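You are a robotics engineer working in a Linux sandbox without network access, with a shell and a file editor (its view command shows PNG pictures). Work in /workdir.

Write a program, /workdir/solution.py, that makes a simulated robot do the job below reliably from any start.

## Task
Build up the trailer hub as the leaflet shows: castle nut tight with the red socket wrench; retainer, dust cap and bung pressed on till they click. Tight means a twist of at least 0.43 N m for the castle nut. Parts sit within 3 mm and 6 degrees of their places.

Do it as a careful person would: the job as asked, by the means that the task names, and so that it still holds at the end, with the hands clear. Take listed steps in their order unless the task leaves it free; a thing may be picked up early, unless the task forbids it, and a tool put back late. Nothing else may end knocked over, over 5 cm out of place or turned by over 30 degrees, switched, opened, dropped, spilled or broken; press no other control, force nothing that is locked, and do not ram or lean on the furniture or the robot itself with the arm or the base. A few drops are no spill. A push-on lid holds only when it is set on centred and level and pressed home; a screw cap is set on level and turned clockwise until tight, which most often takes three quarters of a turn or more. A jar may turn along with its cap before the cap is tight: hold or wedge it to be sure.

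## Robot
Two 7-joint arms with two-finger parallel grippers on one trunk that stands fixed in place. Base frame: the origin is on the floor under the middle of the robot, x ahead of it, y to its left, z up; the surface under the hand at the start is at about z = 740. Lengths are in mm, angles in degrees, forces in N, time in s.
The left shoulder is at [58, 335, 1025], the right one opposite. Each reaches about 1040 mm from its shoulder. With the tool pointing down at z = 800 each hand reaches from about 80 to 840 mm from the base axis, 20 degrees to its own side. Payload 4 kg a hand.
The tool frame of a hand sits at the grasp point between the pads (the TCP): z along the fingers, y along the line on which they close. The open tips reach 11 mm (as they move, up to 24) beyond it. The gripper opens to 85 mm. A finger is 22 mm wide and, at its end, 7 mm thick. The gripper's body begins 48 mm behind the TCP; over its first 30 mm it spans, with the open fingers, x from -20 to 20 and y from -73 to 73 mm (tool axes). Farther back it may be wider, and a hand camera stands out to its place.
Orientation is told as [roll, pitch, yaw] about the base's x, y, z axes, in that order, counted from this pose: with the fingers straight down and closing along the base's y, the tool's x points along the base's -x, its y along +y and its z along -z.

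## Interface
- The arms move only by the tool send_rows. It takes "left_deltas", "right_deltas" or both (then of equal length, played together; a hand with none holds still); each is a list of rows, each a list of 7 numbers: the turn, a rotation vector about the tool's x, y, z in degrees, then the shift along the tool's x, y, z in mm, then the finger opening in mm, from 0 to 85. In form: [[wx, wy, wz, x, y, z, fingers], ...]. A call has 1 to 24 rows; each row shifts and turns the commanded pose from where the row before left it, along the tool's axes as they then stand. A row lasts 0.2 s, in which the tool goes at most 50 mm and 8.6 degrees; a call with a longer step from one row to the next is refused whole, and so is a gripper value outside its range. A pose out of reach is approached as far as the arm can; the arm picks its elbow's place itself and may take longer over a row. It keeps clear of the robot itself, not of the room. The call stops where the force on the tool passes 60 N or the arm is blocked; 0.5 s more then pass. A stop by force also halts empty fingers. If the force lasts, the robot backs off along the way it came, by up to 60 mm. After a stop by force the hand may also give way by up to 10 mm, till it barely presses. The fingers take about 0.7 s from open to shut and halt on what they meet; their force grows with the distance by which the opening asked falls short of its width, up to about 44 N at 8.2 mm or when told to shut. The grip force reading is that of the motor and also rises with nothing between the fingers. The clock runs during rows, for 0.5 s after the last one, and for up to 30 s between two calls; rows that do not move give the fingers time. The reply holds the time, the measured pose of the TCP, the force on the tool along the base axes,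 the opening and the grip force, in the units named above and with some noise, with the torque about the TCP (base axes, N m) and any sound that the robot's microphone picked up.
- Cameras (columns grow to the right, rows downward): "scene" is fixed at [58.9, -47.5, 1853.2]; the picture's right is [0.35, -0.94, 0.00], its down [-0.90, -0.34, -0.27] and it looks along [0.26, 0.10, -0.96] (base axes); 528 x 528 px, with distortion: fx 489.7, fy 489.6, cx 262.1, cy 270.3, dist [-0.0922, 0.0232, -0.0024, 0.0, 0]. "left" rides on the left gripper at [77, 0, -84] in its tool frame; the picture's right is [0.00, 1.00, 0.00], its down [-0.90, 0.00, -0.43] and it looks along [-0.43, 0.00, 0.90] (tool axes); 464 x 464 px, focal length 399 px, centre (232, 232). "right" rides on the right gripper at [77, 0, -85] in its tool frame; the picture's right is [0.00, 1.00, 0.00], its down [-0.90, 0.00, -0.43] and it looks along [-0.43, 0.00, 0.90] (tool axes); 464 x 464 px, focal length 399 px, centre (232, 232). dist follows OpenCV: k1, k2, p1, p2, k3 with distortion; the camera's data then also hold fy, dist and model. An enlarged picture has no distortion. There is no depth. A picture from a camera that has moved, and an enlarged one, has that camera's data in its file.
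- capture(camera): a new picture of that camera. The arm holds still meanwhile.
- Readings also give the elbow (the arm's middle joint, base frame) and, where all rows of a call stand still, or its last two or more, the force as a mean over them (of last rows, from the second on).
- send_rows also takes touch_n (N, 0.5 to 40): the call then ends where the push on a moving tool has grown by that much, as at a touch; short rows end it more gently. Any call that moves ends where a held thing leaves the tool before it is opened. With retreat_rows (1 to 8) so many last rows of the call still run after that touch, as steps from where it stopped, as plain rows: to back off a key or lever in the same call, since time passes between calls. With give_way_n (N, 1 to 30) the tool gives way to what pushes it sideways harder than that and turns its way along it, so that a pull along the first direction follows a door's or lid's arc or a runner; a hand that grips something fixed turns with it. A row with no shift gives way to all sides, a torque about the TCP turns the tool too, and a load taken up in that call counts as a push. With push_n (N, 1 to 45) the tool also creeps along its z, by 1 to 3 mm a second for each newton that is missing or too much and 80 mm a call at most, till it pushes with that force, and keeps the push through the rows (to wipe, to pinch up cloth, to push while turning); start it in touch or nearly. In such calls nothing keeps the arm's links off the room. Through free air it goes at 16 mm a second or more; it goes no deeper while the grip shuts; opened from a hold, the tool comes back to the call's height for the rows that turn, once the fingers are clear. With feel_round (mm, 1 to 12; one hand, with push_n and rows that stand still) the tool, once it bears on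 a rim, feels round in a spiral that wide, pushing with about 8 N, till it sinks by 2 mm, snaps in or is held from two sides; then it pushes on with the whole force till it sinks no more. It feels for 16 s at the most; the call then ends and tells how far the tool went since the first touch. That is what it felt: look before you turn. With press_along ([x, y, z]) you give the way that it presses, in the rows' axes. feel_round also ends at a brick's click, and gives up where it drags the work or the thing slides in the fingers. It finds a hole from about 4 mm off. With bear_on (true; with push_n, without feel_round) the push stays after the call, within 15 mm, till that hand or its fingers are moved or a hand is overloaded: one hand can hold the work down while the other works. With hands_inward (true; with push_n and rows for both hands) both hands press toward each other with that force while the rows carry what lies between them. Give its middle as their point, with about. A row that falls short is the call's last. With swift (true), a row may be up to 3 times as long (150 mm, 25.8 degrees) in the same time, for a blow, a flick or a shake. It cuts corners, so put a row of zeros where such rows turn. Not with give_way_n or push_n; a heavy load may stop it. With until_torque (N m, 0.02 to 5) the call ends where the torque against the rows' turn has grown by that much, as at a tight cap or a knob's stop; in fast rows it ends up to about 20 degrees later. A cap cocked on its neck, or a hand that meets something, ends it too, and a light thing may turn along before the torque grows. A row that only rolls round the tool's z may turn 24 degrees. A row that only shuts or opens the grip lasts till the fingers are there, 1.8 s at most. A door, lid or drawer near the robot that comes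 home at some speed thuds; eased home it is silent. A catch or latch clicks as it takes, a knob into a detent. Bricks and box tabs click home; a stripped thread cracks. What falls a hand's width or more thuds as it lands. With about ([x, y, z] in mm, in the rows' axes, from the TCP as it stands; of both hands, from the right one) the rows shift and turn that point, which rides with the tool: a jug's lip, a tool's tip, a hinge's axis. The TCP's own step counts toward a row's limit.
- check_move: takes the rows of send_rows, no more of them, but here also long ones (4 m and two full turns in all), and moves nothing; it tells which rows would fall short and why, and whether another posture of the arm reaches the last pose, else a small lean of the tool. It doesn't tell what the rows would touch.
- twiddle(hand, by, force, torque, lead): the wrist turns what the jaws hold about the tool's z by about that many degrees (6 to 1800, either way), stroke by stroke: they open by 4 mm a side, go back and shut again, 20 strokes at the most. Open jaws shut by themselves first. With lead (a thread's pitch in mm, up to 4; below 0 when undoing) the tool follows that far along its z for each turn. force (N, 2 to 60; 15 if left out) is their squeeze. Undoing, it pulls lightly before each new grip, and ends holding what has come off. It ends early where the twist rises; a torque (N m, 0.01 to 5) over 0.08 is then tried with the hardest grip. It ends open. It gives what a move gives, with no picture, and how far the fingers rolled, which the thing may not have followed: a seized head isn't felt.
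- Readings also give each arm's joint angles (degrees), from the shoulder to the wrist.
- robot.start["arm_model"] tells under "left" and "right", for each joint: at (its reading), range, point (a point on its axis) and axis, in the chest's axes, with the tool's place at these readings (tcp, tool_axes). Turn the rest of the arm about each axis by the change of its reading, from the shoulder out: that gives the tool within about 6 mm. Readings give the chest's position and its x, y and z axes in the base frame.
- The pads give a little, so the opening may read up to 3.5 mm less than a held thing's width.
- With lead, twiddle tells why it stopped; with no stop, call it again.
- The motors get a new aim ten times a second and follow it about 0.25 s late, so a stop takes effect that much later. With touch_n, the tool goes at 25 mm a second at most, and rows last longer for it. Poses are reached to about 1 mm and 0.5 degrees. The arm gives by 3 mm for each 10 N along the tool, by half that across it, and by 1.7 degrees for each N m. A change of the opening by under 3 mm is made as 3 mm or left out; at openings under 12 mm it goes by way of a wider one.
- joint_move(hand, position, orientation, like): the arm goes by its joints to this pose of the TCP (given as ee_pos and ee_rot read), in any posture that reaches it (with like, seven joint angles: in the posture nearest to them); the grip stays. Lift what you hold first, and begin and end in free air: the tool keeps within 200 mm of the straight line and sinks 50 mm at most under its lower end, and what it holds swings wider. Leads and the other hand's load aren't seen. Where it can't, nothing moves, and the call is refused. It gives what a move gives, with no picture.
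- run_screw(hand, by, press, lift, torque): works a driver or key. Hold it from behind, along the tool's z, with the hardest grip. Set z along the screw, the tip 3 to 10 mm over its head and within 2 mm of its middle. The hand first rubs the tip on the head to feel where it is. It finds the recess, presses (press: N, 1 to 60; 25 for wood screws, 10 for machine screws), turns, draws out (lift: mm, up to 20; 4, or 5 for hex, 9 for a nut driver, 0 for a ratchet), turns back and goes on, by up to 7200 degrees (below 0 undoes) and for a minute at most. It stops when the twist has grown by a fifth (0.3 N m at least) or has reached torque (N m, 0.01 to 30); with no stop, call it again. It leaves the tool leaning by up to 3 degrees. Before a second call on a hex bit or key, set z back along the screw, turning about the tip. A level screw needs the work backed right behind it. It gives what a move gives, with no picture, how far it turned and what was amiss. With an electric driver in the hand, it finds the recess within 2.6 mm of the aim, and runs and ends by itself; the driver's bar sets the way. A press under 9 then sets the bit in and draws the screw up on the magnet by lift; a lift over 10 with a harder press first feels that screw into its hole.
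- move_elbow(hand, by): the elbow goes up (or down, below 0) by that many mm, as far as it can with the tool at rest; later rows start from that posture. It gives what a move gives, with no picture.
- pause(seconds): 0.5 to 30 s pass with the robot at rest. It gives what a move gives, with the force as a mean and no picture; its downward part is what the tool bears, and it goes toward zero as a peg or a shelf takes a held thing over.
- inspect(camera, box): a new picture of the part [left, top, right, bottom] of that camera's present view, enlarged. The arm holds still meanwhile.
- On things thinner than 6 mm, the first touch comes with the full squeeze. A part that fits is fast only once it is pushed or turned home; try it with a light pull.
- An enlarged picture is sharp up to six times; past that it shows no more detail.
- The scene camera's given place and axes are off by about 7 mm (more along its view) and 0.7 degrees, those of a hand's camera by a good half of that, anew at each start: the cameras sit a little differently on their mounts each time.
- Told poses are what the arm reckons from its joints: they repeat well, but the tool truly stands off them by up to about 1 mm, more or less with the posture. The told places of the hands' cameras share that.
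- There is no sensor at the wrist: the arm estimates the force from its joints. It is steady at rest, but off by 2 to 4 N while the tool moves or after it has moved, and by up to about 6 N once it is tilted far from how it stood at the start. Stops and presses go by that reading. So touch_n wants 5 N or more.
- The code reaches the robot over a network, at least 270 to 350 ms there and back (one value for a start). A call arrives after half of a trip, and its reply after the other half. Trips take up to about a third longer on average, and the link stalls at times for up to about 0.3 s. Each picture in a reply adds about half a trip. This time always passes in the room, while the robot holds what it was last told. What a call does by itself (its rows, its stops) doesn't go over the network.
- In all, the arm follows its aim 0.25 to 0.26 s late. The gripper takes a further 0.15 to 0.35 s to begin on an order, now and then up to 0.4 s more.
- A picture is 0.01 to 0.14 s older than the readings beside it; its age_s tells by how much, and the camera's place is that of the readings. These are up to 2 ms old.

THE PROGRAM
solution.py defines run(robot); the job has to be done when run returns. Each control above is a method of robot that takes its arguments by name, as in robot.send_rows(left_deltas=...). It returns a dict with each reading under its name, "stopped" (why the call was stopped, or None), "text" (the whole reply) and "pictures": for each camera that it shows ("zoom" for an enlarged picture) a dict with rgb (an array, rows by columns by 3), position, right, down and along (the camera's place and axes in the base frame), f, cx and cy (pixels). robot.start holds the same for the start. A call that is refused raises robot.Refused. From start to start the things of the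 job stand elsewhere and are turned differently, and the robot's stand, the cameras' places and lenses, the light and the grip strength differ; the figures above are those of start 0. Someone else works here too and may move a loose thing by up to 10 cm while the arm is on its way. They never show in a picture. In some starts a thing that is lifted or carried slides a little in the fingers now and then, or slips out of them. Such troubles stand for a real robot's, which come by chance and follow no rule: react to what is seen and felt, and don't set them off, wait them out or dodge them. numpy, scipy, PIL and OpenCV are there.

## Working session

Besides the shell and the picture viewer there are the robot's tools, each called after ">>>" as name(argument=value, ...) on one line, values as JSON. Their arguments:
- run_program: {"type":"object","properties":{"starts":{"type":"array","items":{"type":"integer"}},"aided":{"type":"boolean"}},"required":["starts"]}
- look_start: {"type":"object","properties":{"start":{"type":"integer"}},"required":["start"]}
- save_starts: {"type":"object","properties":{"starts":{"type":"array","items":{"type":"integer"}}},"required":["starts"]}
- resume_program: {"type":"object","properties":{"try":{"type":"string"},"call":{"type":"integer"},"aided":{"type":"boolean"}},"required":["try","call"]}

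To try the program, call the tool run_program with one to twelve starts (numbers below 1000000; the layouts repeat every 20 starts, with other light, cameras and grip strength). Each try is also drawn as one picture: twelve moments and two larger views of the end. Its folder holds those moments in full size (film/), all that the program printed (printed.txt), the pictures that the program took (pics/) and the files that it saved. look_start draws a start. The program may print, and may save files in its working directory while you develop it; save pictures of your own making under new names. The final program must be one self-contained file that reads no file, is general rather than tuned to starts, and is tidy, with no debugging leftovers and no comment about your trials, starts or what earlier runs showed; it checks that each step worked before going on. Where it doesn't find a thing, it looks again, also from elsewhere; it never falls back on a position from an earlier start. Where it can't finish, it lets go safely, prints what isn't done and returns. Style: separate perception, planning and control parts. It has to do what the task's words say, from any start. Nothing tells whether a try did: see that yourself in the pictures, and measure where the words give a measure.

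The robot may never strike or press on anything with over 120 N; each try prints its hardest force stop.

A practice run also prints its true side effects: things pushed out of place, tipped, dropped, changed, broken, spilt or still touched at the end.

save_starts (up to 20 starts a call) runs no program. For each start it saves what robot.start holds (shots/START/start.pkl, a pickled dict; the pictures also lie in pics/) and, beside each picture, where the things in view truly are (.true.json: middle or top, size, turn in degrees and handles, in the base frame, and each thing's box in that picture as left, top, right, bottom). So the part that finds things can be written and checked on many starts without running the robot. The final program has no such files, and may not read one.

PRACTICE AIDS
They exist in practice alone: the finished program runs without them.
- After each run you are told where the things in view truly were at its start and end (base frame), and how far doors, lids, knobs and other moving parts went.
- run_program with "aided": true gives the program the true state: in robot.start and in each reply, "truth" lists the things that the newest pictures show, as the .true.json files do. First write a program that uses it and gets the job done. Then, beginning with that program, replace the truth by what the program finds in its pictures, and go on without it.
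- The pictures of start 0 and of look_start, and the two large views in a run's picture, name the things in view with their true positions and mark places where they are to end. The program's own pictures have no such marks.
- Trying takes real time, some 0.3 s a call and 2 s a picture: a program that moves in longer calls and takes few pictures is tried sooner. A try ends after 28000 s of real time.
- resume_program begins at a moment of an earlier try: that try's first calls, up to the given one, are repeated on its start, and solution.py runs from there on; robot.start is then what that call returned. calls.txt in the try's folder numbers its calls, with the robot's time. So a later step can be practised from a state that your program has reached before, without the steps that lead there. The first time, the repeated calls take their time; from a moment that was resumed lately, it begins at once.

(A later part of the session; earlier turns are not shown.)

```bash
cd /workdir; cat src/f_job.py
```

```text
# ======================================================================================
# The job
# ======================================================================================

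TIGHT_TWIST = 0.9
SEAT_SLACK = 2.0


class Scene:
    """What is known about the table."""

    def __init__(self):
        self.loose = {}
        self.fitted = []
        self.spindle = None
        self.fixtures = {}
        self.mistaken = []

    def wanted(self):
        return [kind for kind in LOOSE if all(part.kind is not kind for part in self.fitted)]

    def note(self, sightings, least=0.3):
        """Take the best sighting of each kind; one place holds one thing only."""
        accepted = []
        for thing in sorted(sightings, key=lambda sighting: -sighting.match):
            taken = any(other.kind is thing.kind or self.covers(other, thing.pos) for other in accepted)
            mistaken = any(other.kind is thing.kind and apart(other.pos, thing.pos) < 12 for other in self.mistaken)
            on_spindle = self.spindle is not None and apart(thing.pos, self.spindle.pos) < 70
            known = self.loose.get(thing.kind)
            doubtful = thing.match < least or (known and apart(known.pos, thing.pos) > 15 and thing.match < 0.5)
            if not (taken or mistaken or on_spindle or doubtful):
                accepted.append(thing)
                self.loose[thing.kind] = thing
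        if WASHER in self.loose:
            self.fixtures["stand"] = np.array([[*(self.loose[WASHER].pos + 4 * UP), STAND_RADIUS]])
        return [thing.kind for thing in accepted]

    @staticmethod
    def covers(thing, place):
        return any(apart(cylinder, place) < cylinder[3] + 5 for cylinder in cylinders_of(thing))

    def obstacles(self, kind):
        """Everything that the hand must keep clear of while it takes this kind."""
        things = [self.spindle, *self.fitted, *(thing for thing in self.loose.values() if thing.kind is not kind)]
        fixtures = [rows for name, rows in self.fixtures.items() if not (name == "stand" and kind is WASHER)]
        return np.vstack([cylinders_of(thing) for thing in things] + fixtures)

    @property
    def stack_top(self):
        return max(thing.top[2] for thing in (self.spindle, *self.fitted))


class Job:
    def __init__(self, robot):
        self.arms = [Arm(robot, "left"), Arm(robot, "right")]
        self.scene = Scene()
        self.axes = {}
        self.hold = None
        self.origin = None
        self.surveys = 0

    def use(self, arm):
        """One arm works at a time; the other waits at its side."""
        for other in self.arms:
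            if other is not arm:
                other.park()
        self.arm = arm

    @property
    def axis(self):
        """The spindle's axis, as the working arm measures it."""
        return self.axes[self.arm.side]

    # ---- getting to know the table

    def survey(self):
        """Look over the whole table with both hands' cameras."""
        views = []
        for arm in sorted(self.arms, key=lambda arm: arm is not self.arm):
            self.use(arm)
            for pose in arm.reach.lookouts(self.surveys):
                arm.travel(pose)
                views.append(arm.look())
        self.surveys += 1
        if self.scene.spindle is None:
            plates = [thing for view in views for thing in spot(view, [SPINDLE]) if thing.match > 0.6]
            self.scene.spindle = max(plates, key=lambda thing: thing.match, default=None)
        if self.scene.spindle is not None and "leaflet" not in self.scene.fixtures:
            foot = leaflet_foot(views, self.scene.spindle.pos[0])
            dbg('leaflet', foot)
            if foot is not None:
                self.scene.fixtures["leaflet"] = leaflet_cylinders(foot)
        self.scene.note([thing for view in views for thing in spot(view, self.scene.wanted())])
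        dbg('survey', [(k.name[:6], round(t.match, 2), err(t)) for k, t in self.scene.loose.items()])

    def measure_spindle(self, arm):
        """Calibrate an arm's camera on the spindle, and measure the spindle's axis with it."""
        self.use(arm)
        spindle = self.scene.spindle
        for rolls in ((60, 300, 180), (90, 270, 170)):
            plates, tips = [], []
            for roll in rolls:
                pose = arm.reach.pose(at_height(spindle.pos, TRAVEL_Z), roll)
                arm.travel(pose.shifted(15 * pose.rot[:, 0]))
                plates.append(arm.look())
                tips.append(arm.look_at(spindle.top, 16))
            correction, found = calibrate(plates, tips, spindle)
            tip = locate_tip(tips[-1], found, 1.8)
            if found.match > GOOD_MATCH:
                arm.correction, self.scene.spindle = correction, found
                self.axes[arm.side] = (found.pos + tip.pos) / 2 if tip.match > GOOD_MATCH else found.pos
                dbg('axis', arm.side, self.axes[arm.side], found.yaw)
                return
        raise Trouble("the spindle can't be measured")

    def prepare(self):
        for arm in self.arms:
            arm.park()
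        while self.scene.spindle is None and self.surveys < 3:
            self.survey()
        if self.scene.spindle is None:
            raise Trouble("the spindle isn't to be seen")
        for arm in self.arms[::-1]:
            self.measure_spindle(arm)

    def find(self, kind):
        """Where a loose thing was last seen. If that isn't known, look for it."""
        for _ in range(3):
            if kind in self.scene.loose:
                break
            self.survey()
        if kind not in self.scene.loose:
            raise Trouble(f"the {kind.name} isn't to be seen")
        return self.scene.loose[kind]

    # ---- taking things and putting them down

    def choose_grasp(self, thing, arms):
        obstacles = self.scene.obstacles(thing.kind)
        choices = [(merit + 2 * (arm is self.arm), arm, pose) for arm in arms
                   for merit, pose in grasp_choices(arm.reach, thing, obstacles)]
        if not choices:
            raise Trouble(f"the {thing.kind.name} is out of reach")
        _, arm, pose = max(choices, key=lambda choice: choice[0])
        dbg('  grasp', arm.side, thing.pos, 'roll', round(arm.reach.roll(pose)), 'lean', pose.lean[1], 'gap', round(clearance(pose, thing.kind.width + FINGER_ROOM, obstacles)))
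        return arm, pose

    def hover_over(self, kind):
        """Bring a hand over a loose thing and see that it is still there. Gives the grasp."""
        for _ in range(6):
            thing = self.find(kind)
            arm, pose = self.choose_grasp(thing, self.arms)
            self.use(arm)
            arm.asked_opening = 85.0
            above = pose.at(TRAVEL_Z)
            arm.travel(arm.reach.eased(above.shifted(25 * above.rot[:, 0])) or arm.reach.eased(above))
            if kind not in self.scene.note(spot(arm.look(), self.scene.wanted())):
                dbg('  not there', kind.name)
                del self.scene.loose[kind]
            elif apart(self.scene.loose[kind].pos, thing.pos) < 20:
                return self.choose_grasp(self.scene.loose[kind], [arm])[1]
        raise Trouble(f"the {kind.name} doesn't stay where it is seen")

    def try_grasp(self, kind):
        """Close the fingers on a thing and lift it off. Tells whether it is held."""
        pose = self.hover_over(kind)
        arm, thing = self.arm, self.scene.loose[kind]
        arm.asked_opening = kind.width + FINGER_ROOM
        arm.travel(arm.reach.eased(pose.at(TRAVEL_Z)))
        ready = pose.shifted(UP * (kind.height - kind.tips + 12))
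        if arm.feel_to(ready, touch=10.0, step=20.0):
            return False
        seen = locate(arm.look_at(thing.top, np.abs(kind.outline[:, :2]).max() + 8), thing, 8)
        dbg('  close', round(seen.match, 2), err(seen), 'moved', seen.pos - thing.pos)
        if seen.match < GOOD_MATCH + 0.1:
            if seen.match > 0.3:
                self.scene.mistaken.append(thing)
            return False
        yaw = pose.yaw + (wrap(seen.yaw - kind.skew - pose.yaw, kind.period) if kind.period else 0)
        seen = replace(seen, rot=turn(UP * (yaw + kind.skew)))
        pose = grasp_pose(seen, yaw, pose.lean[1])
        arm.settle(pose.at(ready.pos[2]), within=0.5)
        if arm.feel_to(pose) and arm.pose.pos[2] > pose.pos[2] + 2:
            return False
        arm.settle(pose, within=0.5)
        arm.set_fingers(kind.squeeze)
        dbg('  gripped', arm.pose.pos - pose.pos, arm.opening, arm.force)
        if not (kind.squeeze or kind.width) - 3 < arm.opening < kind.width + 2:
            arm.set_fingers(kind.width + FINGER_ROOM)
            return False
        hold = seen.seen_from(arm.pose)
        self.hold, self.origin = hold.moved((0, -hold.pos[1], 0)), seen
        del self.scene.loose[kind]
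        arm.carrying = True
        arm.move(arm.aim.shifted(25 * UP), step=8.0)
        return True

    def take(self, kind):
        for _ in range(5):
            if self.try_grasp(kind):
                return
            dbg('  grasp failed')
            self.arm.rise()
        raise Trouble(f"the {kind.name} can't be grasped")

    def check_hold(self):
        """See how the held thing lies in the fingers now."""
        arm, kind = self.arm, self.hold.kind
        if arm.opening < (kind.squeeze or kind.width) - 6:
            raise Slipped("it slipped from the fingers")
        carried = self.hold.carried_by(arm.pose)
        view = arm.look() if kind.height > 50 else arm.look_at(carried.top, kind.width / 2 + 10)
        seen = locate_held(view.seen_from(arm.pose), self.hold, arm.opening)
        dbg('  hold', round(seen.match, 2), seen.pos - self.hold.pos, err(seen.carried_by(arm.pose)))
        if seen.match > GOOD_MATCH:
            self.hold = seen
        elif kind.squeeze and seen.match < 0.3:
            raise Slipped("it slipped from the fingers")

    def carry_to(self, foot, yaw):
        """Carry the held thing over a place, high enough to clear the spindle."""
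        pose = carrying_pose(self.hold, at_height(foot, self.scene.stack_top + 25), yaw)
        pose = pose.at(max(pose.pos[2], TRAVEL_Z))
        self.arm.travel(self.arm.reach.eased(pose) or pose)

    def let_go(self):
        self.arm.carrying = False
        self.arm.set_fingers(self.hold.kind.width + 12)
        self.hold = None

    def put_back(self):
        """Stand the held thing where it was taken from, turned as it was."""
        arm, origin = self.arm, self.origin
        yaw = arm.reach.pose(origin.pos, 180).yaw
        yaw += wrap(origin.yaw - skew_of(self.hold) - yaw)
        self.carry_to(origin.pos, yaw)
        self.check_hold()
        pose = carrying_pose(self.hold, origin.pos, yaw)
        if not arm.feel_to(pose.shifted(15 * UP), touch=10.0, step=20.0):
            self.check_hold()
            pose = carrying_pose(self.hold, origin.pos, yaw)
            arm.settle(pose.shifted(12 * UP), within=0.7)
            arm.feel_to(pose.shifted(-8 * UP), touch=6.0, step=2.0)
        self.let_go()
        self.scene.loose[origin.kind] = origin
        arm.rise(step=15.0)

    # ---- fitting things on the spindle

    @property
    def held_height(self):
        return self.hold.carried_by(self.arm.pose).pos[2] - TABLE_Z

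    def lower_onto_spindle(self, yaw=None, roll=180.0):
        """Lower the held thing as far as it goes by itself, turned to `yaw` if that matters."""
        arm, kind = self.arm, self.hold.kind

        def hand_yaw():
            if yaw is None:
                return arm.reach.pose(self.axis, roll).yaw
            return arm.reach.nearest_yaw(self.axis, yaw - skew_of(self.hold), 60 if kind is WRENCH else 90, roll)

        self.carry_to(self.axis, hand_yaw())
        over = at_height(self.axis, self.scene.stack_top + 6)
        for _ in range(3):
            arm.move(carrying_pose(self.hold, over + 10 * UP, hand_yaw()), step=20.0)
            self.check_hold()
            start = carrying_pose(self.hold, over, hand_yaw())
            arm.settle(start)
            lowest = start.pos[2] - (over[2] - TABLE_Z - kind.seat) - 4
            end = start.at(max(lowest, self.scene.spindle.top[2] - PALM_DEPTH))
            arm.feel_to(end)
            dbg('  lowered', round(self.held_height, 1), arm.pose.pos - start.pos, arm.force, err(self.hold.carried_by(arm.pose)))
            for width in (2.0, 4.0):
                if self.held_height > kind.entry:
                    arm.feel_for_hole(width)
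                    arm.feel_to(arm.aim.at(end.pos[2]))
                    dbg('  felt', round(self.held_height, 1), arm.pose.pos - start.pos, arm.force)
            if self.held_height <= kind.entry:
                return
            arm.rise(start.pos[2] + 10, step=10.0)
        raise Trouble(f"the {kind.name} doesn't go onto the spindle")

    def see_on_spindle(self, kind):
        """Look at the part that was put on last."""
        arm = self.arm
        top = TABLE_Z + kind.seat + kind.height
        z = max(self.scene.stack_top, top) + 45
        arm.rise(z, step=15.0)
        arm.asked_opening = 85.0
        arm.move(Pose(at_height(self.axis, z), arm.aim.yaw))
        view = arm.look_at(at_height(self.axis, top + 5), np.abs(kind.outline[:, :2]).max() + 12)
        seen = locate_on_spindle(view, kind, self.axis)
        dbg('  seen', round(seen.match, 2), 'over seat', round(seen.pos[2] - TABLE_Z - kind.seat, 1), err(seen))
        return seen

    def press_home(self, kind, force):
        """Press a part down with the finger tips. Gives how far over its seat it ends."""
        arm = self.arm
        top = at_height(self.axis, TABLE_Z + kind.seat + kind.height)
        home = pressing_pose(arm.reach, kind, top)
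        start = home.shifted(UP * (max(self.scene.stack_top - top[2], 0) + 12))
        arm.asked_opening = kind.press_opening
        arm.move(start)
        arm.settle(start)
        arm.feel_to(home.shifted(-3 * UP), touch=6.0)
        left = arm.press(force, until_click=kind.clicks) - home.pos[2]
        arm.rise(start.pos[2], step=15.0)
        return left

    def seat(self, kind):
        """Press a part home, and see that it sits at its place."""
        seen = self.see_on_spindle(kind)
        for force in (kind.press_force, 46.0, 53.0, 53.0):
            left = self.press_home(kind, force)
            dbg('  left', round(left, 1))
            clicked = self.arm.clicked
            seen = self.see_on_spindle(kind)
            if clicked or (left < SEAT_SLACK and not kind.clicks):
                return seen
        raise Trouble(f"the {kind.name} doesn't go home")

    def start_nut(self):
        """Give the nut its first turn while it is still held level."""
        arm = self.arm
        arm.move(arm.aim.shifted(-0.5 * UP))
        arm.turn_about(self.hold.carried_by(arm.pose).pos, -arm.clockwise_room(), THREAD_PITCH)
        dbg('  started', round(self.held_height, 1), arm.force, arm.twist)

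    def run_nut_down(self):
        """Turn the nut down its thread with the fingers, till it meets the washer."""
        arm = self.arm
        for _ in range(6):
            seen = self.see_on_spindle(NUT)
            gap = seen.pos[2] - TABLE_Z - NUT.seat
            if seen.match < 0.55:
                raise Trouble("the castle nut isn't on the spindle")
            if gap < SEAT_SLACK:
                return seen
            yaw = arm.reach.nearest_yaw(self.axis, seen.yaw - NUT.skew, NUT.period)
            pose = grasp_pose(replace(seen, pos=at_height(self.axis, seen.pos[2])), yaw, 0.0)
            arm.asked_opening = NUT.width + 12
            arm.move(pose.shifted(25 * UP))
            arm.settle(pose.shifted(25 * UP))
            arm.feel_to(pose)
            arm.settle(pose)
            arm.twiddle(np.clip(360 * (gap - 1) / THREAD_PITCH, 180, 1080))
        raise Trouble("the castle nut doesn't run down its thread")

    def pull_wrench(self):
        """Turn the wrench clockwise as far as the wrist goes, or till the nut is tight. Tells which."""
        arm = self.arm
        socket, idle = self.hold.carried_by(arm.pose).pos, arm.steady_twist()
        twist = 0.0
        while arm.clockwise_room() > 3 and twist < TIGHT_TWIST:
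            if twist < TIGHT_TWIST / 2:
                arm.turn_about(socket, -min(arm.clockwise_room(), 28), turn_step=1.25,
                               until_torque=0.7 * TIGHT_TWIST - max(twist, 0))
            else:
                arm.turn_about(socket, -1.0)
            twist = arm.steady_twist() - idle
            dbg('  turned', round(arm.pose.yaw, 1), round(twist, 2), arm.force)
        arm.turn_about(socket, 1.5 + 2.5 * max(twist, 0))
        dbg('  eased', round(arm.pose.yaw, 1), round(arm.twist - idle, 2), arm.force)
        return twist >= TIGHT_TWIST

    def tighten_nut(self):
        nut_yaw = self.see_on_spindle(NUT).yaw
        self.take(WRENCH)
        arm = self.arm
        for _ in range(4):
            self.lower_onto_spindle(nut_yaw, arm.reach.wound_up)
            arm.move(arm.aim.shifted(0.7 * UP))
            tight = self.pull_wrench()
            arm.rise(arm.pose.pos[2] + 40, step=8.0)
            self.check_hold()
            nut_yaw = self.hold.carried_by(arm.pose).yaw - 2.0
            if tight:
                break
        self.put_back()
        if not tight:
            raise Trouble("the castle nut doesn't get tight")

    def fit(self, kind):
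        self.take(kind)
        if kind is NUT:
            self.lower_onto_spindle(roll=self.arm.reach.wound_up)
            self.start_nut()
        else:
            self.lower_onto_spindle(self.scene.spindle.yaw + 45 if kind is HUB else None)
        self.let_go()
        seen = self.run_nut_down() if kind is NUT else self.seat(kind)
        self.scene.fitted.append(replace(seen, pos=at_height(self.axis, TABLE_Z + kind.seat)))

    def persist(self, step):
        """Do a step, and begin it anew when the thing in hand is lost."""
        for _ in range(4):
            try:
                return step()
            except Slipped:
                dbg('  SLIPPED', self.arm.pose.pos, self.arm.opening)
                self.let_go()
                self.arm.rise()
                self.arm.look()
                dbg('  now', [tru(k) for k in LOOSE if k not in self.scene.loose and k in self.scene.wanted()])
        raise Trouble("things keep slipping from the fingers")

    def build(self):
        self.prepare()
        for kind in PARTS:
            dbg('==', kind.name)
            self.persist(partial(self.fit, kind))
            if kind is NUT:
                dbg('== wrench')
                self.persist(self.tighten_nut)
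        for arm in self.arms:
            arm.park()


def run(robot):
    Job(robot).build()
```

```bash
cd /workdir; cat dev/dbg.py dev/build.sh dev/res.py dev/x1.py dev/logs.py dev/mont.py; ls runs; ls runs/033_start5; tail -30 runs/033_start5/dbg.txt; nproc
```

```text
# ---------------- development only
import pickle, traceback, io, base64
np.set_printoptions(precision=1, suppress=True, linewidth=220, legacy='1.25')
VERBOSE = False
TRUTH = {}; CLOCK = [0, 0]; LOG = []; CK = {}
OUT = io.StringIO()
def dbg(*a): print('%4.0f' % CLOCK[0], *[round(x, 2) if isinstance(x, float) else x for x in a], file=OUT)
def tru(kind):
    t = TRUTH.get(kind.name)
    return t and (t['centre'], t['yaw'], t['tilt'])
def err(thing):
    t = TRUTH.get(thing.kind.name)
    if not t: return ''
    e = thing.pos + thing.axis * thing.kind.height / 2 - t['centre']
    return 'e(%.1f %.1f %.1f%s t%d)' % (*e, ' y%.0f' % wrap(thing.yaw - t['yaw'] + 45 * (thing.kind is HUB), thing.kind.period) if thing.kind.period else '', t['tilt'])
class Spy:
    def __init__(s, r): s.r = r; s.start = r.start; s.Refused = r.Refused
    def __getattr__(s, n):
        def f(**k):
            CLOCK[1] += 1
            r = getattr(s.r, n)(**k)
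            CLOCK[0] = r.get('time', CLOCK[0])
            if r.get('pictures'):
                for t in r.get('truth', []): TRUTH[t['name']] = t
            h = [l for l in r.get('text', '').splitlines() if l.startswith('heard')]
            if h: dbg('   ', h)
            return r
        return f
def _rec(name):
    f = globals()[name]
    def g(view, *a):
        LOG.append((name, {k: v for k, v in view.__dict__.items() if k in ('rgb', 'focal', 'centre', 'pos', 'rot')},
                    [(x.kind.name, x.pos, x.rot) if isinstance(x, Thing) else x.name if isinstance(x, Kind) else x for x in a], dict(TRUTH), CLOCK[0]))
        return f(view, *a)
    globals()[name] = g
_rec('locate_held'); _rec('locate_on_spindle')
KINDS = {k.name: k for k in LOOSE + (SPINDLE,)}
def _enc(x):
    if isinstance(x, Kind): return ('#k', x.name)
    if isinstance(x, Thing): return ('#t', x.kind.name, x.pos, x.rot, x.match)
    if isinstance(x, dict): return {_enc(k): _enc(v) for k, v in x.items()}
    if isinstance(x, list): return [_enc(v) for v in x]
    return x
def _dec(x):
    if isinstance(x, tuple) and len(x) and isinstance(x[0], str) and x[0] == '#k': return KINDS[x[1]]
    if isinstance(x, tuple) and len(x) and isinstance(x[0], str) and x[0] == '#t': return Thing(KINDS[x[1]], *x[2:])
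    if isinstance(x, dict): return {_dec(k): _dec(v) for k, v in x.items()}
    if isinstance(x, list): return [_dec(v) for v in x]
    return x
def checkpoint(job, label):
    while label in CK: label += '+'
    CK[label] = pickle.dumps(dict(call=CLOCK[1], t=CLOCK[0], scene=_enc(job.scene.__dict__), side=job.arm.side,
        job=_enc({k: v for k, v in job.__dict__.items() if k not in ('arms', 'arm', 'scene', 'robot')}),
        arms=[dict(correction=a.correction, asked_opening=a.asked_opening, carrying=a.carrying) for a in job.arms]))
def _ck(name):
    f = getattr(Job, name)
    def g(job, *a, **k):
        kind = a[0] if a and isinstance(a[0], Kind) else job.hold.kind if job.hold else None
        checkpoint(job, name + ('_' + kind.name.replace(' ', '_') if kind else ''))
        return f(job, *a, **k)
    setattr(Job, name, g)
for _n in ('fit', 'tighten_nut', 'lower_onto_spindle', 'seat', 'run_nut_down', 'put_back', 'pull_wrench'): _ck(_n)
def restore(robot, blob):
    st = pickle.loads(base64.b64decode(blob)); CLOCK[1] = st['call']
    s = dict(robot.pause(seconds=0.5)); s['pictures'] = {}
    for side in ('left', 'right'): s['pictures'][side] = robot.capture(camera=side)['pictures'][side]
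    robot.start = s
    job = Job(robot); job.arm = job.arms[st['side'] == 'right']
    job.scene.__dict__.update(_dec(st['scene'])); job.__dict__.update(_dec(st['job']))
    for a, d in zip(job.arms, st['arms']): a.__dict__.update(d)
    return job
main = run
def run(robot):
    try: main(Spy(robot))
    except Exception: print(traceback.format_exc()[-400:]); dbg(traceback.format_exc())
    open('dbg.txt', 'w').write(OUT.getvalue())
    pickle.dump(LOG, open('log.pkl', 'wb')); pickle.dump(CK, open('ck.pkl', 'wb'))
#!/bin/bash
# build.sh [extra dev file]
cd /workdir; cat src/[a-z]_*.py > /tmp/sol.py
if [ -n "$1" ]; then cat /tmp/sol.py "$@" > solution.py; else cp /tmp/sol.py solution.py; fi
python3 -m py_compile solution.py
# res.py RUN [label [experiment.py]]: list checkpoints, or build a resuming solution.py
import sys, glob, pickle, base64, subprocess
d = glob.glob('/workdir/runs/%s*' % sys.argv[1])[0]; ck = pickle.load(open(d + '/ck.pkl', 'rb'))
if len(sys.argv) < 3:
    print([(k, pickle.loads(v)['call'], round(pickle.loads(v)['t'])) for k, v in ck.items()]); sys.exit()
v = ck[sys.argv[2]]
open('/tmp/blob.py', 'w').write('BLOB = %r\ndef main(robot): exp(restore(robot, BLOB))\n' % base64.b64encode(v))
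subprocess.run(['/workdir/dev/build.sh', 'dev/dbg.py', '/tmp/blob.py', sys.argv[3] if len(sys.argv) > 3 else 'dev/x1.py'])
print(d, 'call', pickle.loads(v)['call'], 't', pickle.loads(v)['t'])
def exp(job):
    arm = job.arm; arm.carrying = False
    def rep(s):
        arm.look(); dbg(s, arm.pose.pos, arm.pose.lean, arm.opening, tru(LARGE_BEARING), err(job.hold.carried_by(arm.pose)))
    rep('start')
    arm.read(arm.robot.pause(seconds=5.0)); rep('paused')
    for z in (830, 880, 930, 960):
        arm.move(arm.reach.eased(arm.aim.at(z)), step=30.0); rep('up')
    job.carry_to(job.axis, arm.reach.pose(job.axis, 180).yaw); rep('carried')
import sys, glob, pickle, numpy as np, cv2
sys.path.insert(0, '/tmp'); import importlib, sol
from sol import *
sol.dbg = lambda *a: None
np.set_printoptions(precision=1, suppress=True, linewidth=220, legacy='1.25')
KINDS = {k.name: k for k in LOOSE + (SPINDLE,)}
def entries(pattern, name):
    for d in sorted(glob.glob('/workdir/runs/%s' % pattern)):
        try: log = pickle.load(open(d + '/log.pkl', 'rb'))
        except Exception: continue
        for e in log:
            if e[0] != name: continue
            v = View.__new__(View); v.__dict__.update(e[1])
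            a = [Thing(KINDS[x[0]], x[1], x[2]) if isinstance(x, tuple) and isinstance(x[0], str) else KINDS[x] if isinstance(x, str) else x for x in e[2]]
            yield d.split('/')[-1], v, a, e[3], e[4]
def draw(v, outline, things, size=400):
    k = size / v.rgb.shape[0]; im = cv2.resize(v.rgb, None, fx=k, fy=k, interpolation=cv2.INTER_AREA if k < 1 else cv2.INTER_CUBIC).copy()
    for t, c in zip(things, ((0, 255, 0), (255, 0, 255), (255, 255, 0))):
        for p in (v.project(trace(v, outline, t)[0]) + 0.5) * k: cv2.circle(im, (int(p[0]), int(p[1])), 1, c, -1)
    return im
def sheet(ims, cols, out, labels=None):
    if labels:
        for im, l in zip(ims, labels): cv2.putText(im, l, (3, 14), 0, 0.45, (255, 255, 0), 1)
    ims = ims + [ims[0] * 0] * (-len(ims) % cols)
    cv2.imwrite(out, np.vstack([np.hstack(ims[i:i + cols]) for i in range(0, len(ims), cols)])[..., ::-1])
import sys,glob
from PIL import Image, ImageDraw
def mont(fs,out,cols=4,size=None):
    ims=[Image.open(f).convert('RGB') for f in fs]
    w=size or ims[0].size[0]
    rows=(len(ims)+cols-1)//cols
    W=Image.new('RGB',(w*cols,w*rows))
    for j,(im,f) in enumerate(zip(ims,fs)):
        im=im.resize((w,int(w*im.size[1]/im.size[0])),Image.LANCZOS)
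        ImageDraw.Draw(im).text((3,3),f.split('/')[-1][:-4],fill=(255,255,0))
        W.paste(im,((j%cols)*w,(j//cols)*w))
    W.save(out)
if __name__=='__main__':
    mont(sys.argv[4:],sys.argv[1],int(sys.argv[2]),int(sys.argv[3]))
002_start0
003_start4
004_start4
005_start4
006_start4
007_start4
008_start4
009_start4
010_start4
011_start4
012_start4
013_start4
014_start4
015_start4
016_start4
017_start4
018_start4
019_start0
019_start16
020_start4
021_start100
021_start121
021_start142
021_start163
021_start185
021_start207
021_start228
021_start249
021_start271
021_start292
021_start314
021_start338
022_start4
023_start4
024_start4
025_start4
026_start4
027_start4
028_start4
029_start4
030_start4
031_start4
032_start4
033_start0
033_start1
033_start2
033_start3
033_start5
033_start6
033_start7
033_start8
034_start7
035_start5
calls.txt
ck.pkl
dbg.txt
film
film.png
log.pkl
pics
printed.txt
solution.py
 350 survey [('spindl', 1.0, 'e(0.1 0.3 0.0 t0)'), ('dust c', 0.97, 'e(0.5 -0.3 0.0 t0)'), ('castle', 0.92, 'e(-0.4 0.3 0.0 y-0 t0)'), ('rubber', 0.94, 'e(1.0 1.2 0.0 t0)'), ('nut re', 0.86, 'e(0.3 1.5 0.0 t0)'), ('red so', 0.97, 'e(0.6 0.9 0.0 y1 t0)'), ('hub ca', 1.0, 'e(0.8 1.4 0.0 y-0 t0)'), ('small ', 0.73, 'e(0.3 0.7 0.5 t0)')]
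 381 survey [('spindl', 0.99, 'e(-0.4 0.2 0.0 t0)'), ('dust c', 0.96, 'e(-0.2 -0.2 0.0 t0)'), ('castle', 0.72, 'e(0.2 1.7 0.0 y-1 t0)'), ('rubber', 0.94, 'e(-0.4 1.7 0.0 t0)'), ('nut re', 0.88, 'e(-0.2 1.4 0.0 t0)'), ('red so', 0.94, 'e(1.4 1.9 0.0 y1 t0)'), ('hub ca', 0.99, 'e(0.8 1.5 0.0 y-0 t0)'), ('small ', 0.7, 'e(1.0 0.9 0.5 t0)')]
 381 Traceback (most recent call last):
  File "solution.py", line 1450, in run
    try: main(Spy(robot))
         ~~~~^^^^^^^^^^^^
  File "solution.py", line 1374, in run
    Job(robot).build()
    ~~~~~~~~~~~~~~~~^^
  File "solution.py", line 1365, in build
    self.persist(partial(self.fit, kind))
    ~~~~~~~~~~~~^^^^^^^^^^^^^^^^^^^^^^^^^
  File "solution.py", line 1352, in persist
    return step()
  File "solution.py", line 1436, in g
    return f(job, *a, **k)
  File "solution.py", line 1338, in fit
    self.take(kind)
    ~~~~~~~~~^^^^^^
  File "solution.py", line 1153, in take
    if self.try_grasp(kind):
       ~~~~~~~~~~~~~~^^^^^^
  File "solution.py", line 1119, in try_grasp
    pose = self.hover_over(kind)
  File "solution.py", line 1104, in hover_over
    thing = self.find(kind)
  File "solution.py", line 1086, in find
    raise Trouble(f"the {kind.name} isn't to be seen")
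<run_path>.Trouble: the large bearing isn't to be seen

2
```

View /workdir/start0/pics/000_scene.png

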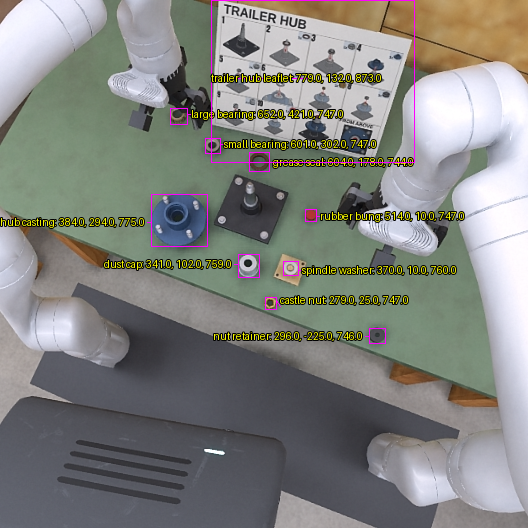

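```bash
cd /workdir; grep -v "turned" runs/033_start8/dbg.txt | cut -c1-170 | sed -n 8,175p; grep -c turned runs/033_start8/dbg.txt
```

```text
  93   grasp left [393.4 388.1 740. ] roll 180 lean 0.0 gap 98
  99   grasp left [393.6 390.2 740. ] roll 180 lean 0.0 gap 99
 110   close 0.88 e(0.8 -0.4 0.0 t0) moved [0.2 0.4 0. ]
 120   gripped [-0.4  0.1  0.5] 38.8 [-0.2  0.9 -0.2]
 128    held [-0.4  0.4  0.3] 0.74 swung [ 0.5  0.3 -0.7] 0.84 ang 1.9
 128   hold 0.74 [-0.4  0.4  0.3] e(-0.3 -0.5 -0.1 t0)
 140   lowered 73.0 [  0.2   0.  -76. ] [ 1.1 -0.7 -0.6] e(-0.8 -0.9 -85.0 t0)
 146    on spindle grease seal [ 0.8 -0.5  4.9] 0.7 along 2.8 tilt 2.7
 146   seen 0.7 over seat 2.3 e(0.0 0.2 -2.2 t8)
 158    pressed [526.8 -48.6 826.5] [-2.2  4.5 22.9] 36.1 False
 162   left 3.0
 165    on spindle grease seal [-0.6  0.4 -0.1] 0.72 along -1.9 tilt 1.7
 165   seen 0.72 over seat 1.7 e(-0.1 -0.9 1.2 t3)
 189    pressed [526.3 -47.8 822.2] [-5.4  4.4 44.9] 36.9 False
 193   left -1.3
 197    on spindle grease seal [ 0.7 -0.4 -0.4] 0.8 along 2.2 tilt 0.6
 197   seen 0.8 over seat -2.5 e(0.0 0.2 -2.0 t0)
 197 == large bearing
 197   grasp left [437.8  76.7 740. ] roll 180 lean 0.0 gap 33
 200   grasp left [436.5  78.1 740. ] roll 180 lean 0.0 gap 34
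 211   close 0.97 e(-0.5 -0.8 0.5 t0) moved [0.  0.1 0. ]
 220   gripped [-0.3  0.2  0.7] 42.9 [ 1.5 -1.3 -2.5]
 227    held [ 0.   0.1 -0.1] 0.98 swung [-0.4  0.1  0.3] 0.99 ang 0.8
 227   hold 0.98 [ 0.   0.1 -0.1] e(0.3 -0.4 -0.0 t0)
 239   lowered 74.2 [  0.1   0.3 -74.8] [ 1.9 -0.9 -2.1] e(0.1 0.4 -84.3 t0)
 244    on spindle large bearing [ 0.  -0.2 15.1] 0.77 along 0.3 tilt 0.7
 244   seen 0.77 over seat 14.8 e(-0.1 -1.0 -0.2 t0)
 263    pressed [531.  -50.1 837. ] [-2.4  1.2 43.9] 27.4 False
 265    stop [529.  -48.7 843.6] [ 1.3  0.3 -2.6] stopped in row 5 (left hand): the held thing left the tool; the commanded pose is now the 
 266   left -0.1
 269    on spindle large bearing [ 0.3 -0.2 -0.4] 0.77 along 1.1 tilt 1.1
 269   seen 0.77 over seat -1.4 e(0.0 -0.8 -1.4 t0)
 269 == hub casting
 269   grasp left [613.5 265.3 740. ] roll 143 lean 0.0 gap 86
 274   grasp left [613.6 268.1 740. ] roll 143 lean 0.0 gap 90
 283   close 0.94 e(0.7 -0.7 0.0 y1 t0) moved [0.1 0.2 0. ]
 290   gripped [ 0.3 -0.1  0.3] 56.2 [ 0.1 -0.4 -1.5]
 297    held [ 0.5  0.2 -0.4] 0.9 swung [ 0.7  0.2 -0.4] 0.93 ang 0.1
 297   hold 0.9 [ 0.5  0.2 -0.4] e(0.1 -0.2 0.6 y0 t0)
 311   lowered 50.7 [  0.8   0.2 -98.3] [ 0.2  1.3 -7.9] e(-1.1 1.4 -109.3 y0 t0)
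 315    on spindle hub casting [0.4 0.  0.1] 0.99 along 1.0 tilt 0.0
 315   seen 0.99 over seat -0.7 e(-0.0 -0.9 -0.7 y0 t0)
 327    pressed [530.8 -51.2 882.5] [-2.1  3.1 13.9] 42.2 False
 330   left 0.7
 333    on spindle hub casting [0.3 0.  0.1] 0.96 along 0.4 tilt 0.0
 333   seen 0.96 over seat -0.3 e(0.1 -0.7 -0.3 y0 t0)
 333 == small bearing
 333   grasp left [581.5  96.7 740. ] roll 150 lean 0.0 gap 27
 338   grasp left [580.7  97.3 740. ] roll 180 lean 0.0 gap 25
 348   close 1.0 e(-0.2 -0.7 0.5 t0) moved [ 0. -0.  0.]
 353   gripped [-0.4  0.5  0.7] 38.4 [-1.   1.8 -1.1]
 360    held [-0.4  0.6 -0.8] 0.9 swung [-0.4  0.6 -0.9] 0.9 ang 0.0
 360   hold 0.9 [-0.4  0.6 -0.8] e(-0.5 -0.2 0.2 t0)
 370   lowered 112.6 [  0.2   0.  -36.4] [ 1.8 -0.1  0. ] e(-0.9 0.1 -45.9 t0)
 374    on spindle small bearing [ 0.5 -0.  10.8] 0.92 along 0.8 tilt 0.3
 374   seen 0.92 over seat 10.1 e(0.1 -0.7 -1.4 t0)
 396    pressed [530.2 -50.6 880.2] [ 0.2  1.7 41.9] 19.8 False
 399   left 0.1
 402    on spindle small bearing [ 0.1 -0.1 -0.6] 0.83 along 0.2 tilt 0.6
 402   seen 0.83 over seat -0.8 e(-0.0 -0.9 -1.3 t1)
 402 == spindle washer
 402   grasp left [ 426.2 -196.7  758. ] roll 180 lean 0.0 gap 40
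 406   grasp left [ 420.  -190.7  758. ] roll 180 lean 0.0 gap 37
 416   close 1.0 e(-0.0 -0.9 0.0 t0) moved [-0.  -0.2  0. ]
 423   gripped [-0.3  0.2 -0. ] 32.7 [ 1.   0.1 -1.2]
 430    held [-0.4  0.5 -0.2] 0.97 swung [-0.4  0.5 -0.2] 0.98 ang 0.0
 430   hold 0.97 [-0.4  0.5 -0.2] e(-0.1 -0.1 0.1 t0)
 440   lowered 119.9 [ -0.   -0.4 -29.1] [-0.5  0.3 -1.1] e(-0.1 -0.3 -39.1 t0)
 444    on spindle spindle washer [ 0.2  0.8 -0.4] 0.74 along -0.7 tilt 0.3
 444   seen 0.74 over seat 0.2 e(0.4 -0.3 0.2 t1)
 457    pressed [530.1 -51.  884.1] [-2.3  2.5 17.1] 19.4 False
 460   left 0.0
 463    on spindle spindle washer [ 0.2  0.6 -0.2] 0.75 along -0.4 tilt 0.2
 463   seen 0.75 over seat 0.2 e(0.3 -0.4 0.2 t0)
 463 == castle nut
 463   grasp right [ 543.4 -191.4  740. ] roll 250 lean 0.0 gap 27
 473   grasp right [ 544.2 -193.1  740. ] roll 261 lean 0.0 gap 27
 484   close 0.95 e(1.1 -1.0 0.0 y1 t0) moved [-0.1  0.1  0. ]
 495   gripped [ 0.4  0.7 -0.3] 23.9 [-1.1 -0.8  1.5]
 508    held [-1.5 -1.2 -0.9] 0.92 swung [-1.3 -1.2 -1. ] 0.93 ang 0.3
 508   hold 0.92 [-1.5 -1.2 -0.9] e(0.5 -1.4 0.1 y0 t1)
 518   lowered 131.6 [ -0.3   0.2 -17.4] [ 0.6 -0.1  2.2] e(-1.3 -0.3 -27.4 y0 t1)
 529   started 130.0 [ 0.1  1.1 -0.9] 0.11
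 533    on spindle castle nut [-0.6 -0.6 11. ] 0.93 along 1.6 tilt 0.2
 533   seen 0.93 over seat 9.6 e(0.8 -1.4 0.1 y-0 t0)
 614    twiddle [530.2 -50.3 894.5] [ 0.1 -0.3  0. ] -171.8 {'stopped': None, 'time': 614.0, 'fingers rolled': 940.0, 'strokes': 6}
 617    on spindle castle nut [-0.8 -0.1  5.5] 0.94 along 1.5 tilt 0.3
 617   seen 0.94 over seat 4.1 e(1.0 -1.3 -0.4 y1 t0)
 685    twiddle [530.2 -50.5 891.4] [-0.2 -0.8  0. ] -30.9 {'stopped': None, 'time': 685.4, 'fingers rolled': 560.0, 'strokes': 5}
 688    on spindle castle nut [0.7 0.1 2.9] 0.92 along 1.5 tilt 1.1
 688   seen 0.92 over seat 1.6 e(1.1 -1.4 0.1 y0 t0)
 688 == wrench
 690    on spindle castle nut [0.7 0.1 2.9] 0.92 along 1.6 tilt 1.2
 690   seen 0.92 over seat 1.5 e(1.1 -1.5 0.0 y0 t0)
 690   grasp right [ 481.6 -419.3  740. ] roll 97 lean 0.0 gap 25
 695   grasp right [ 476.9 -414.   740. ] roll 98 lean 0.0 gap 24
 703   close 0.96 e(0.7 -0.9 0.0 y0 t0) moved [-0.1  0.1  0. ]
 717   gripped [-0.3  0.2 -0.5] 35.0 [-0.5 -0.2  1.1]
 726    held [ 1.9 -1.1 -0.3] 0.95 swung [ 1.9 -1.1 -0.3] 0.95 ang 0.0
 726   hold 0.95 [ 1.9 -1.1 -0.3] e(0.1 -1.2 0.4 y0 t0)
 735   lowered 134.6 [ -0.2   0.6 -14.4] [-0.4 -0.4 -1. ] e(1.9 -0.1 -23.4 y0 t0)
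 741    stop [530.5 -49.8 900.2] [ 0.8 -2.1 -0.2] stopped in row 4 (right hand): it sank and bears again, or is held from two sides; the com
 742   felt 120.1 [ -2.2   0.6 -28.9] [-1.2 -3.1  6.2]
 824   eased -300.0 -0.21 [-2.2 -1.   4.3]
 826    held [ 0.9  0.3 -0.6] 0.95 swung [0.9 0.5 0.2] 0.95 ang 0.8
 826   hold 0.95 [ 0.9  0.3 -0.6] e(0.3 -2.6 0.3 y-0 t0)
 839    held [-1.3 -0.6 -0.1] 0.93 swung [-1.4 -0.5  0.5] 0.92 ang 0.5
 839   hold 0.93 [-1.3 -0.6 -0.1] e(-0.7 -1.6 -0.1 y-0 t1)
 848   lowered 133.3 [ -0.1   0.1 -15.7] [-0.8 -1.5 -2.1] e(-3.0 -0.6 -25.7 y0 t1)
 853    stop [530.7 -50.2 899.2] [-0.6 -1.6 -0.5] stopped in row 4 (right hand): it sank and bears again, or is held from two sides; the com
 854   felt 119.8 [ -1.6   0.3 -29.2] [-2.3 -2.6  4.8]
 876    stop [530.4 -50.6 897.7] [-0.6  1.1  0.6] stopped in row 5 (right hand): the torque grew by the amount asked; the commanded pose is 
 879    stop [530.4 -50.5 898.1] [-1.2 -1.5 -2. ] stopped in row 3 (right hand): the torque grew by the amount asked; the commanded pose is 
 883    stop [530.4 -50.5 897.8] [-0.8 -0.9 -1.8] stopped in row 4 (right hand): the torque grew by the amount asked; the commanded pose is 
 886    stop [530.4 -50.5 898.1] [-1.1 -1.3 -2.2] stopped in row 3 (right hand): the torque grew by the amount asked; the commanded pose is 
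 889    stop [530.4 -50.5 898. ] [-2.3 -1.1 -2.5] stopped in row 4 (right hand): the torque grew by the amount asked; the commanded pose is 
 892    stop [530.4 -50.5 898. ] [-1.8 -0.7 -2. ] stopped in row 4 (right hand): the torque grew by the amount asked; the commanded pose is 
 895    stop [530.4 -50.6 898.3] [-0.3 -1.1 -1.5] stopped in row 3 (right hand): the torque grew by the amount asked; the commanded pose is 
 898    stop [530.3 -50.5 897.8] [-0.5  0.1 -1.9] stopped in row 4 (right hand): the torque grew by the amount asked; the commanded pose is 
 902    stop [530.3 -50.5 897.9] [-0.4 -0.3 -1.8] stopped in row 3 (right hand): the torque grew by the amount asked; the commanded pose is 
 904    stop [530.3 -50.5 898. ] [-0.5 -0.4 -1. ] stopped in row 3 (right hand): the torque grew by the amount asked; the commanded pose is 
 908    stop [530.3 -50.5 898.1] [-0.4 -1.6 -0.5] stopped in row 3 (right hand): the torque grew by the amount asked; the commanded pose is 
 910    stop [530.4 -50.6 898.4] [-0.6 -0.9 -1.7] stopped in row 3 (right hand): the torque grew by the amount asked; the commanded pose is 
 914    stop [530.4 -50.6 898.7] [-0.5 -0.5 -2.7] stopped in row 3 (right hand): the torque grew by the amount asked; the commanded pose is 
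 917    stop [530.4 -50.6 898.3] [-0.2 -0.2 -2.7] stopped in row 4 (right hand): the torque grew by the amount asked; the commanded pose is 
 920    stop [530.4 -50.6 898.5] [-0.2 -1.1 -2.9] stopped in row 3 (right hand): the torque grew by the amount asked; the commanded pose is 
 923    stop [530.4 -50.5 898.5] [-0.6 -1.6 -2.8] stopped in row 3 (right hand): the torque grew by the amount asked; the commanded pose is 
 926    stop [530.4 -50.6 898.8] [-0.1 -1.1 -2.4] stopped in row 3 (right hand): the torque grew by the amount asked; the commanded pose is 
 929    stop [530.4 -50.6 898.9] [-0.5 -0.9 -2.7] stopped in row 3 (right hand): the torque grew by the amount asked; the commanded pose is 
 932    stop [530.4 -50.6 898.9] [-0.1 -0.7 -2.9] stopped in row 3 (right hand): the torque grew by the amount asked; the commanded pose is 
 935    stop [530.4 -50.5 899. ] [-0.2  0.5 -2.2] stopped in row 3 (right hand): the torque grew by the amount asked; the commanded pose is 
 938    stop [530.4 -50.5 899.1] [-0.4 -1.7 -2.9] stopped in row 4 (right hand): the torque grew by the amount asked; the commanded pose is 
 942    stop [530.4 -50.5 899.3] [ 0.  -0.9 -2.8] stopped in row 4 (right hand): the torque grew by the amount asked; the commanded pose is 
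 945    stop [530.4 -50.5 899.5] [-0.3  0.1 -1.4] stopped in row 4 (right hand): the torque grew by the amount asked; the commanded pose is 
 948    stop [530.3 -50.5 899.9] [-1.2 -0.4 -2.3] stopped in row 3 (right hand): the torque grew by the amount asked; the commanded pose is 
 951    stop [530.3 -50.4 899.9] [-1.  -0.6 -2.4] stopped in row 3 (right hand): the torque grew by the amount asked; the commanded pose is 
 954    stop [530.3 -50.5 899.9] [-1.4 -0.6 -2.3] stopped in row 3 (right hand): the torque grew by the amount asked; the commanded pose is 
 957    stop [530.3 -50.5 899.9] [-1.  -0.8 -2.9] stopped in row 3 (right hand): the torque grew by the amount asked; the commanded pose is 
 960    stop [530.3 -50.5 900.1] [-0.9 -0.6 -3. ] stopped in row 3 (right hand): the torque grew by the amount asked; the commanded pose is 
 963    stop [530.4 -50.7 900.4] [-0.1 -1.9 -1.4] stopped in row 3 (right hand): the torque grew by the amount asked; the commanded pose is 
 966    stop [530.4 -50.6 900.4] [ 0.2 -2.3 -1.3] stopped in row 3 (right hand): the torque grew by the amount asked; the commanded pose is 
 969    stop [530.4 -50.6 900.4] [-0.6 -1.8 -1.9] stopped in row 3 (right hand): the torque grew by the amount asked; the commanded pose is 
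 972    stop [530.4 -50.7 900.7] [ 0.3 -1.5 -2.6] stopped in row 3 (right hand): the torque grew by the amount asked; the commanded pose is 
 975    stop [530.4 -50.7 900.7] [-0.4 -1.5 -2.1] stopped in row 3 (right hand): the torque grew by the amount asked; the commanded pose is 
 978    stop [530.4 -50.7 900.9] [-1.1 -0.9 -2.2] stopped in row 3 (right hand): the torque grew by the amount asked; the commanded pose is 
 981    stop [530.4 -50.7 900.9] [-1.1 -1.  -1.9] stopped in row 3 (right hand): the torque grew by the amount asked; the commanded pose is 
 984    stop [530.5 -50.6 900.9] [-1.4 -2.  -1.7] stopped in row 3 (right hand): the torque grew by the amount asked; the commanded pose is 
 987    stop [530.5 -50.7 900.9] [-1.1 -1.7 -1.5] stopped in row 3 (right hand): the torque grew by the amount asked; the commanded pose is 
 990    stop [530.5 -50.6 900.9] [-0.9 -1.9 -1.6] stopped in row 3 (right hand): the torque grew by the amount asked; the commanded pose is 
 993    stop [530.5 -50.6 901. ] [-1.  -1.9 -1.5] stopped in row 3 (right hand): the torque grew by the amount asked; the commanded pose is 
 996    stop [530.5 -50.6 901. ] [-0.8 -1.9 -1.5] stopped in row 3 (right hand): the torque grew by the amount asked; the commanded pose is 
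 999    stop [530.5 -50.6 901. ] [-0.6 -2.2 -1.6] stopped in row 3 (right hand): the torque grew by the amount asked; the commanded pose is 
1002    stop [530.5 -50.6 901. ] [-0.4 -2.  -1.4] stopped in row 3 (right hand): the torque grew by the amount asked; the commanded pose is 
1005    stop [530.5 -50.6 901. ] [-0.8 -2.  -2.1] stopped in row 3 (right hand): the torque grew by the amount asked; the commanded pose is 
1008    stop [530.5 -50.6 901. ] [-0.7 -2.4 -1.7] stopped in row 3 (right hand): the torque grew by the amount asked; the commanded pose is 
1011    stop [530.5 -50.6 901. ] [-0.6 -2.4 -1.9] stopped in row 3 (right hand): the torque grew by the amount asked; the commanded pose is 
1014    stop [530.5 -50.6 901. ] [-0.5 -2.2 -2. ] stopped in row 3 (right hand): the torque grew by the amount asked; the commanded pose is 
1017    stop [530.5 -50.6 901. ] [-0.5 -2.4 -1.7] stopped in row 3 (right hand): the torque grew by the amount asked; the commanded pose is 
1020    stop [530.5 -50.6 901.1] [-1.1 -2.4 -1.8] stopped in row 3 (right hand): the torque grew by the amount asked; the commanded pose is 
1024    stop [530.5 -50.6 901.1] [-0.7 -2.3 -1.8] stopped in row 3 (right hand): the torque grew by the amount asked; the commanded pose is 
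1026    stop [530.5 -50.6 901.1] [-0.7 -2.2 -1.6] stopped in row 3 (right hand): the torque grew by the amount asked; the commanded pose is 
1029    stop [530.5 -50.6 901.1] [-0.6 -2.2 -1.7] stopped in row 3 (right hand): the torque grew by the amount asked; the commanded pose is 
1032    stop [530.5 -50.6 901.1] [-0.7 -2.4 -1.6] stopped in row 3 (right hand): the torque grew by the amount asked; the commanded pose is 
1035    stop [530.5 -50.6 901.1] [-0.5 -2.1 -1.6] stopped in row 3 (right hand): the torque grew by the amount asked; the commanded pose is 
1038    stop [530.5 -50.6 901.1] [-0.6 -2.  -1.5] stopped in row 3 (right hand): the torque grew by the amount asked; the commanded pose is 
1041    stop [530.5 -50.6 901.1] [-0.7 -2.1 -1.5] stopped in row 3 (right hand): the torque grew by the amount asked; the commanded pose is 
1044    stop [530.5 -50.6 901.1] [-0.7 -2.1 -1.5] stopped in row 3 (right hand): the torque grew by the amount asked; the commanded pose is 
1047    stop [530.5 -50.6 901.1] [-0.7 -2.1 -1.6] stopped in row 3 (right hand): the torque grew by the amount asked; the commanded pose is 
144
```

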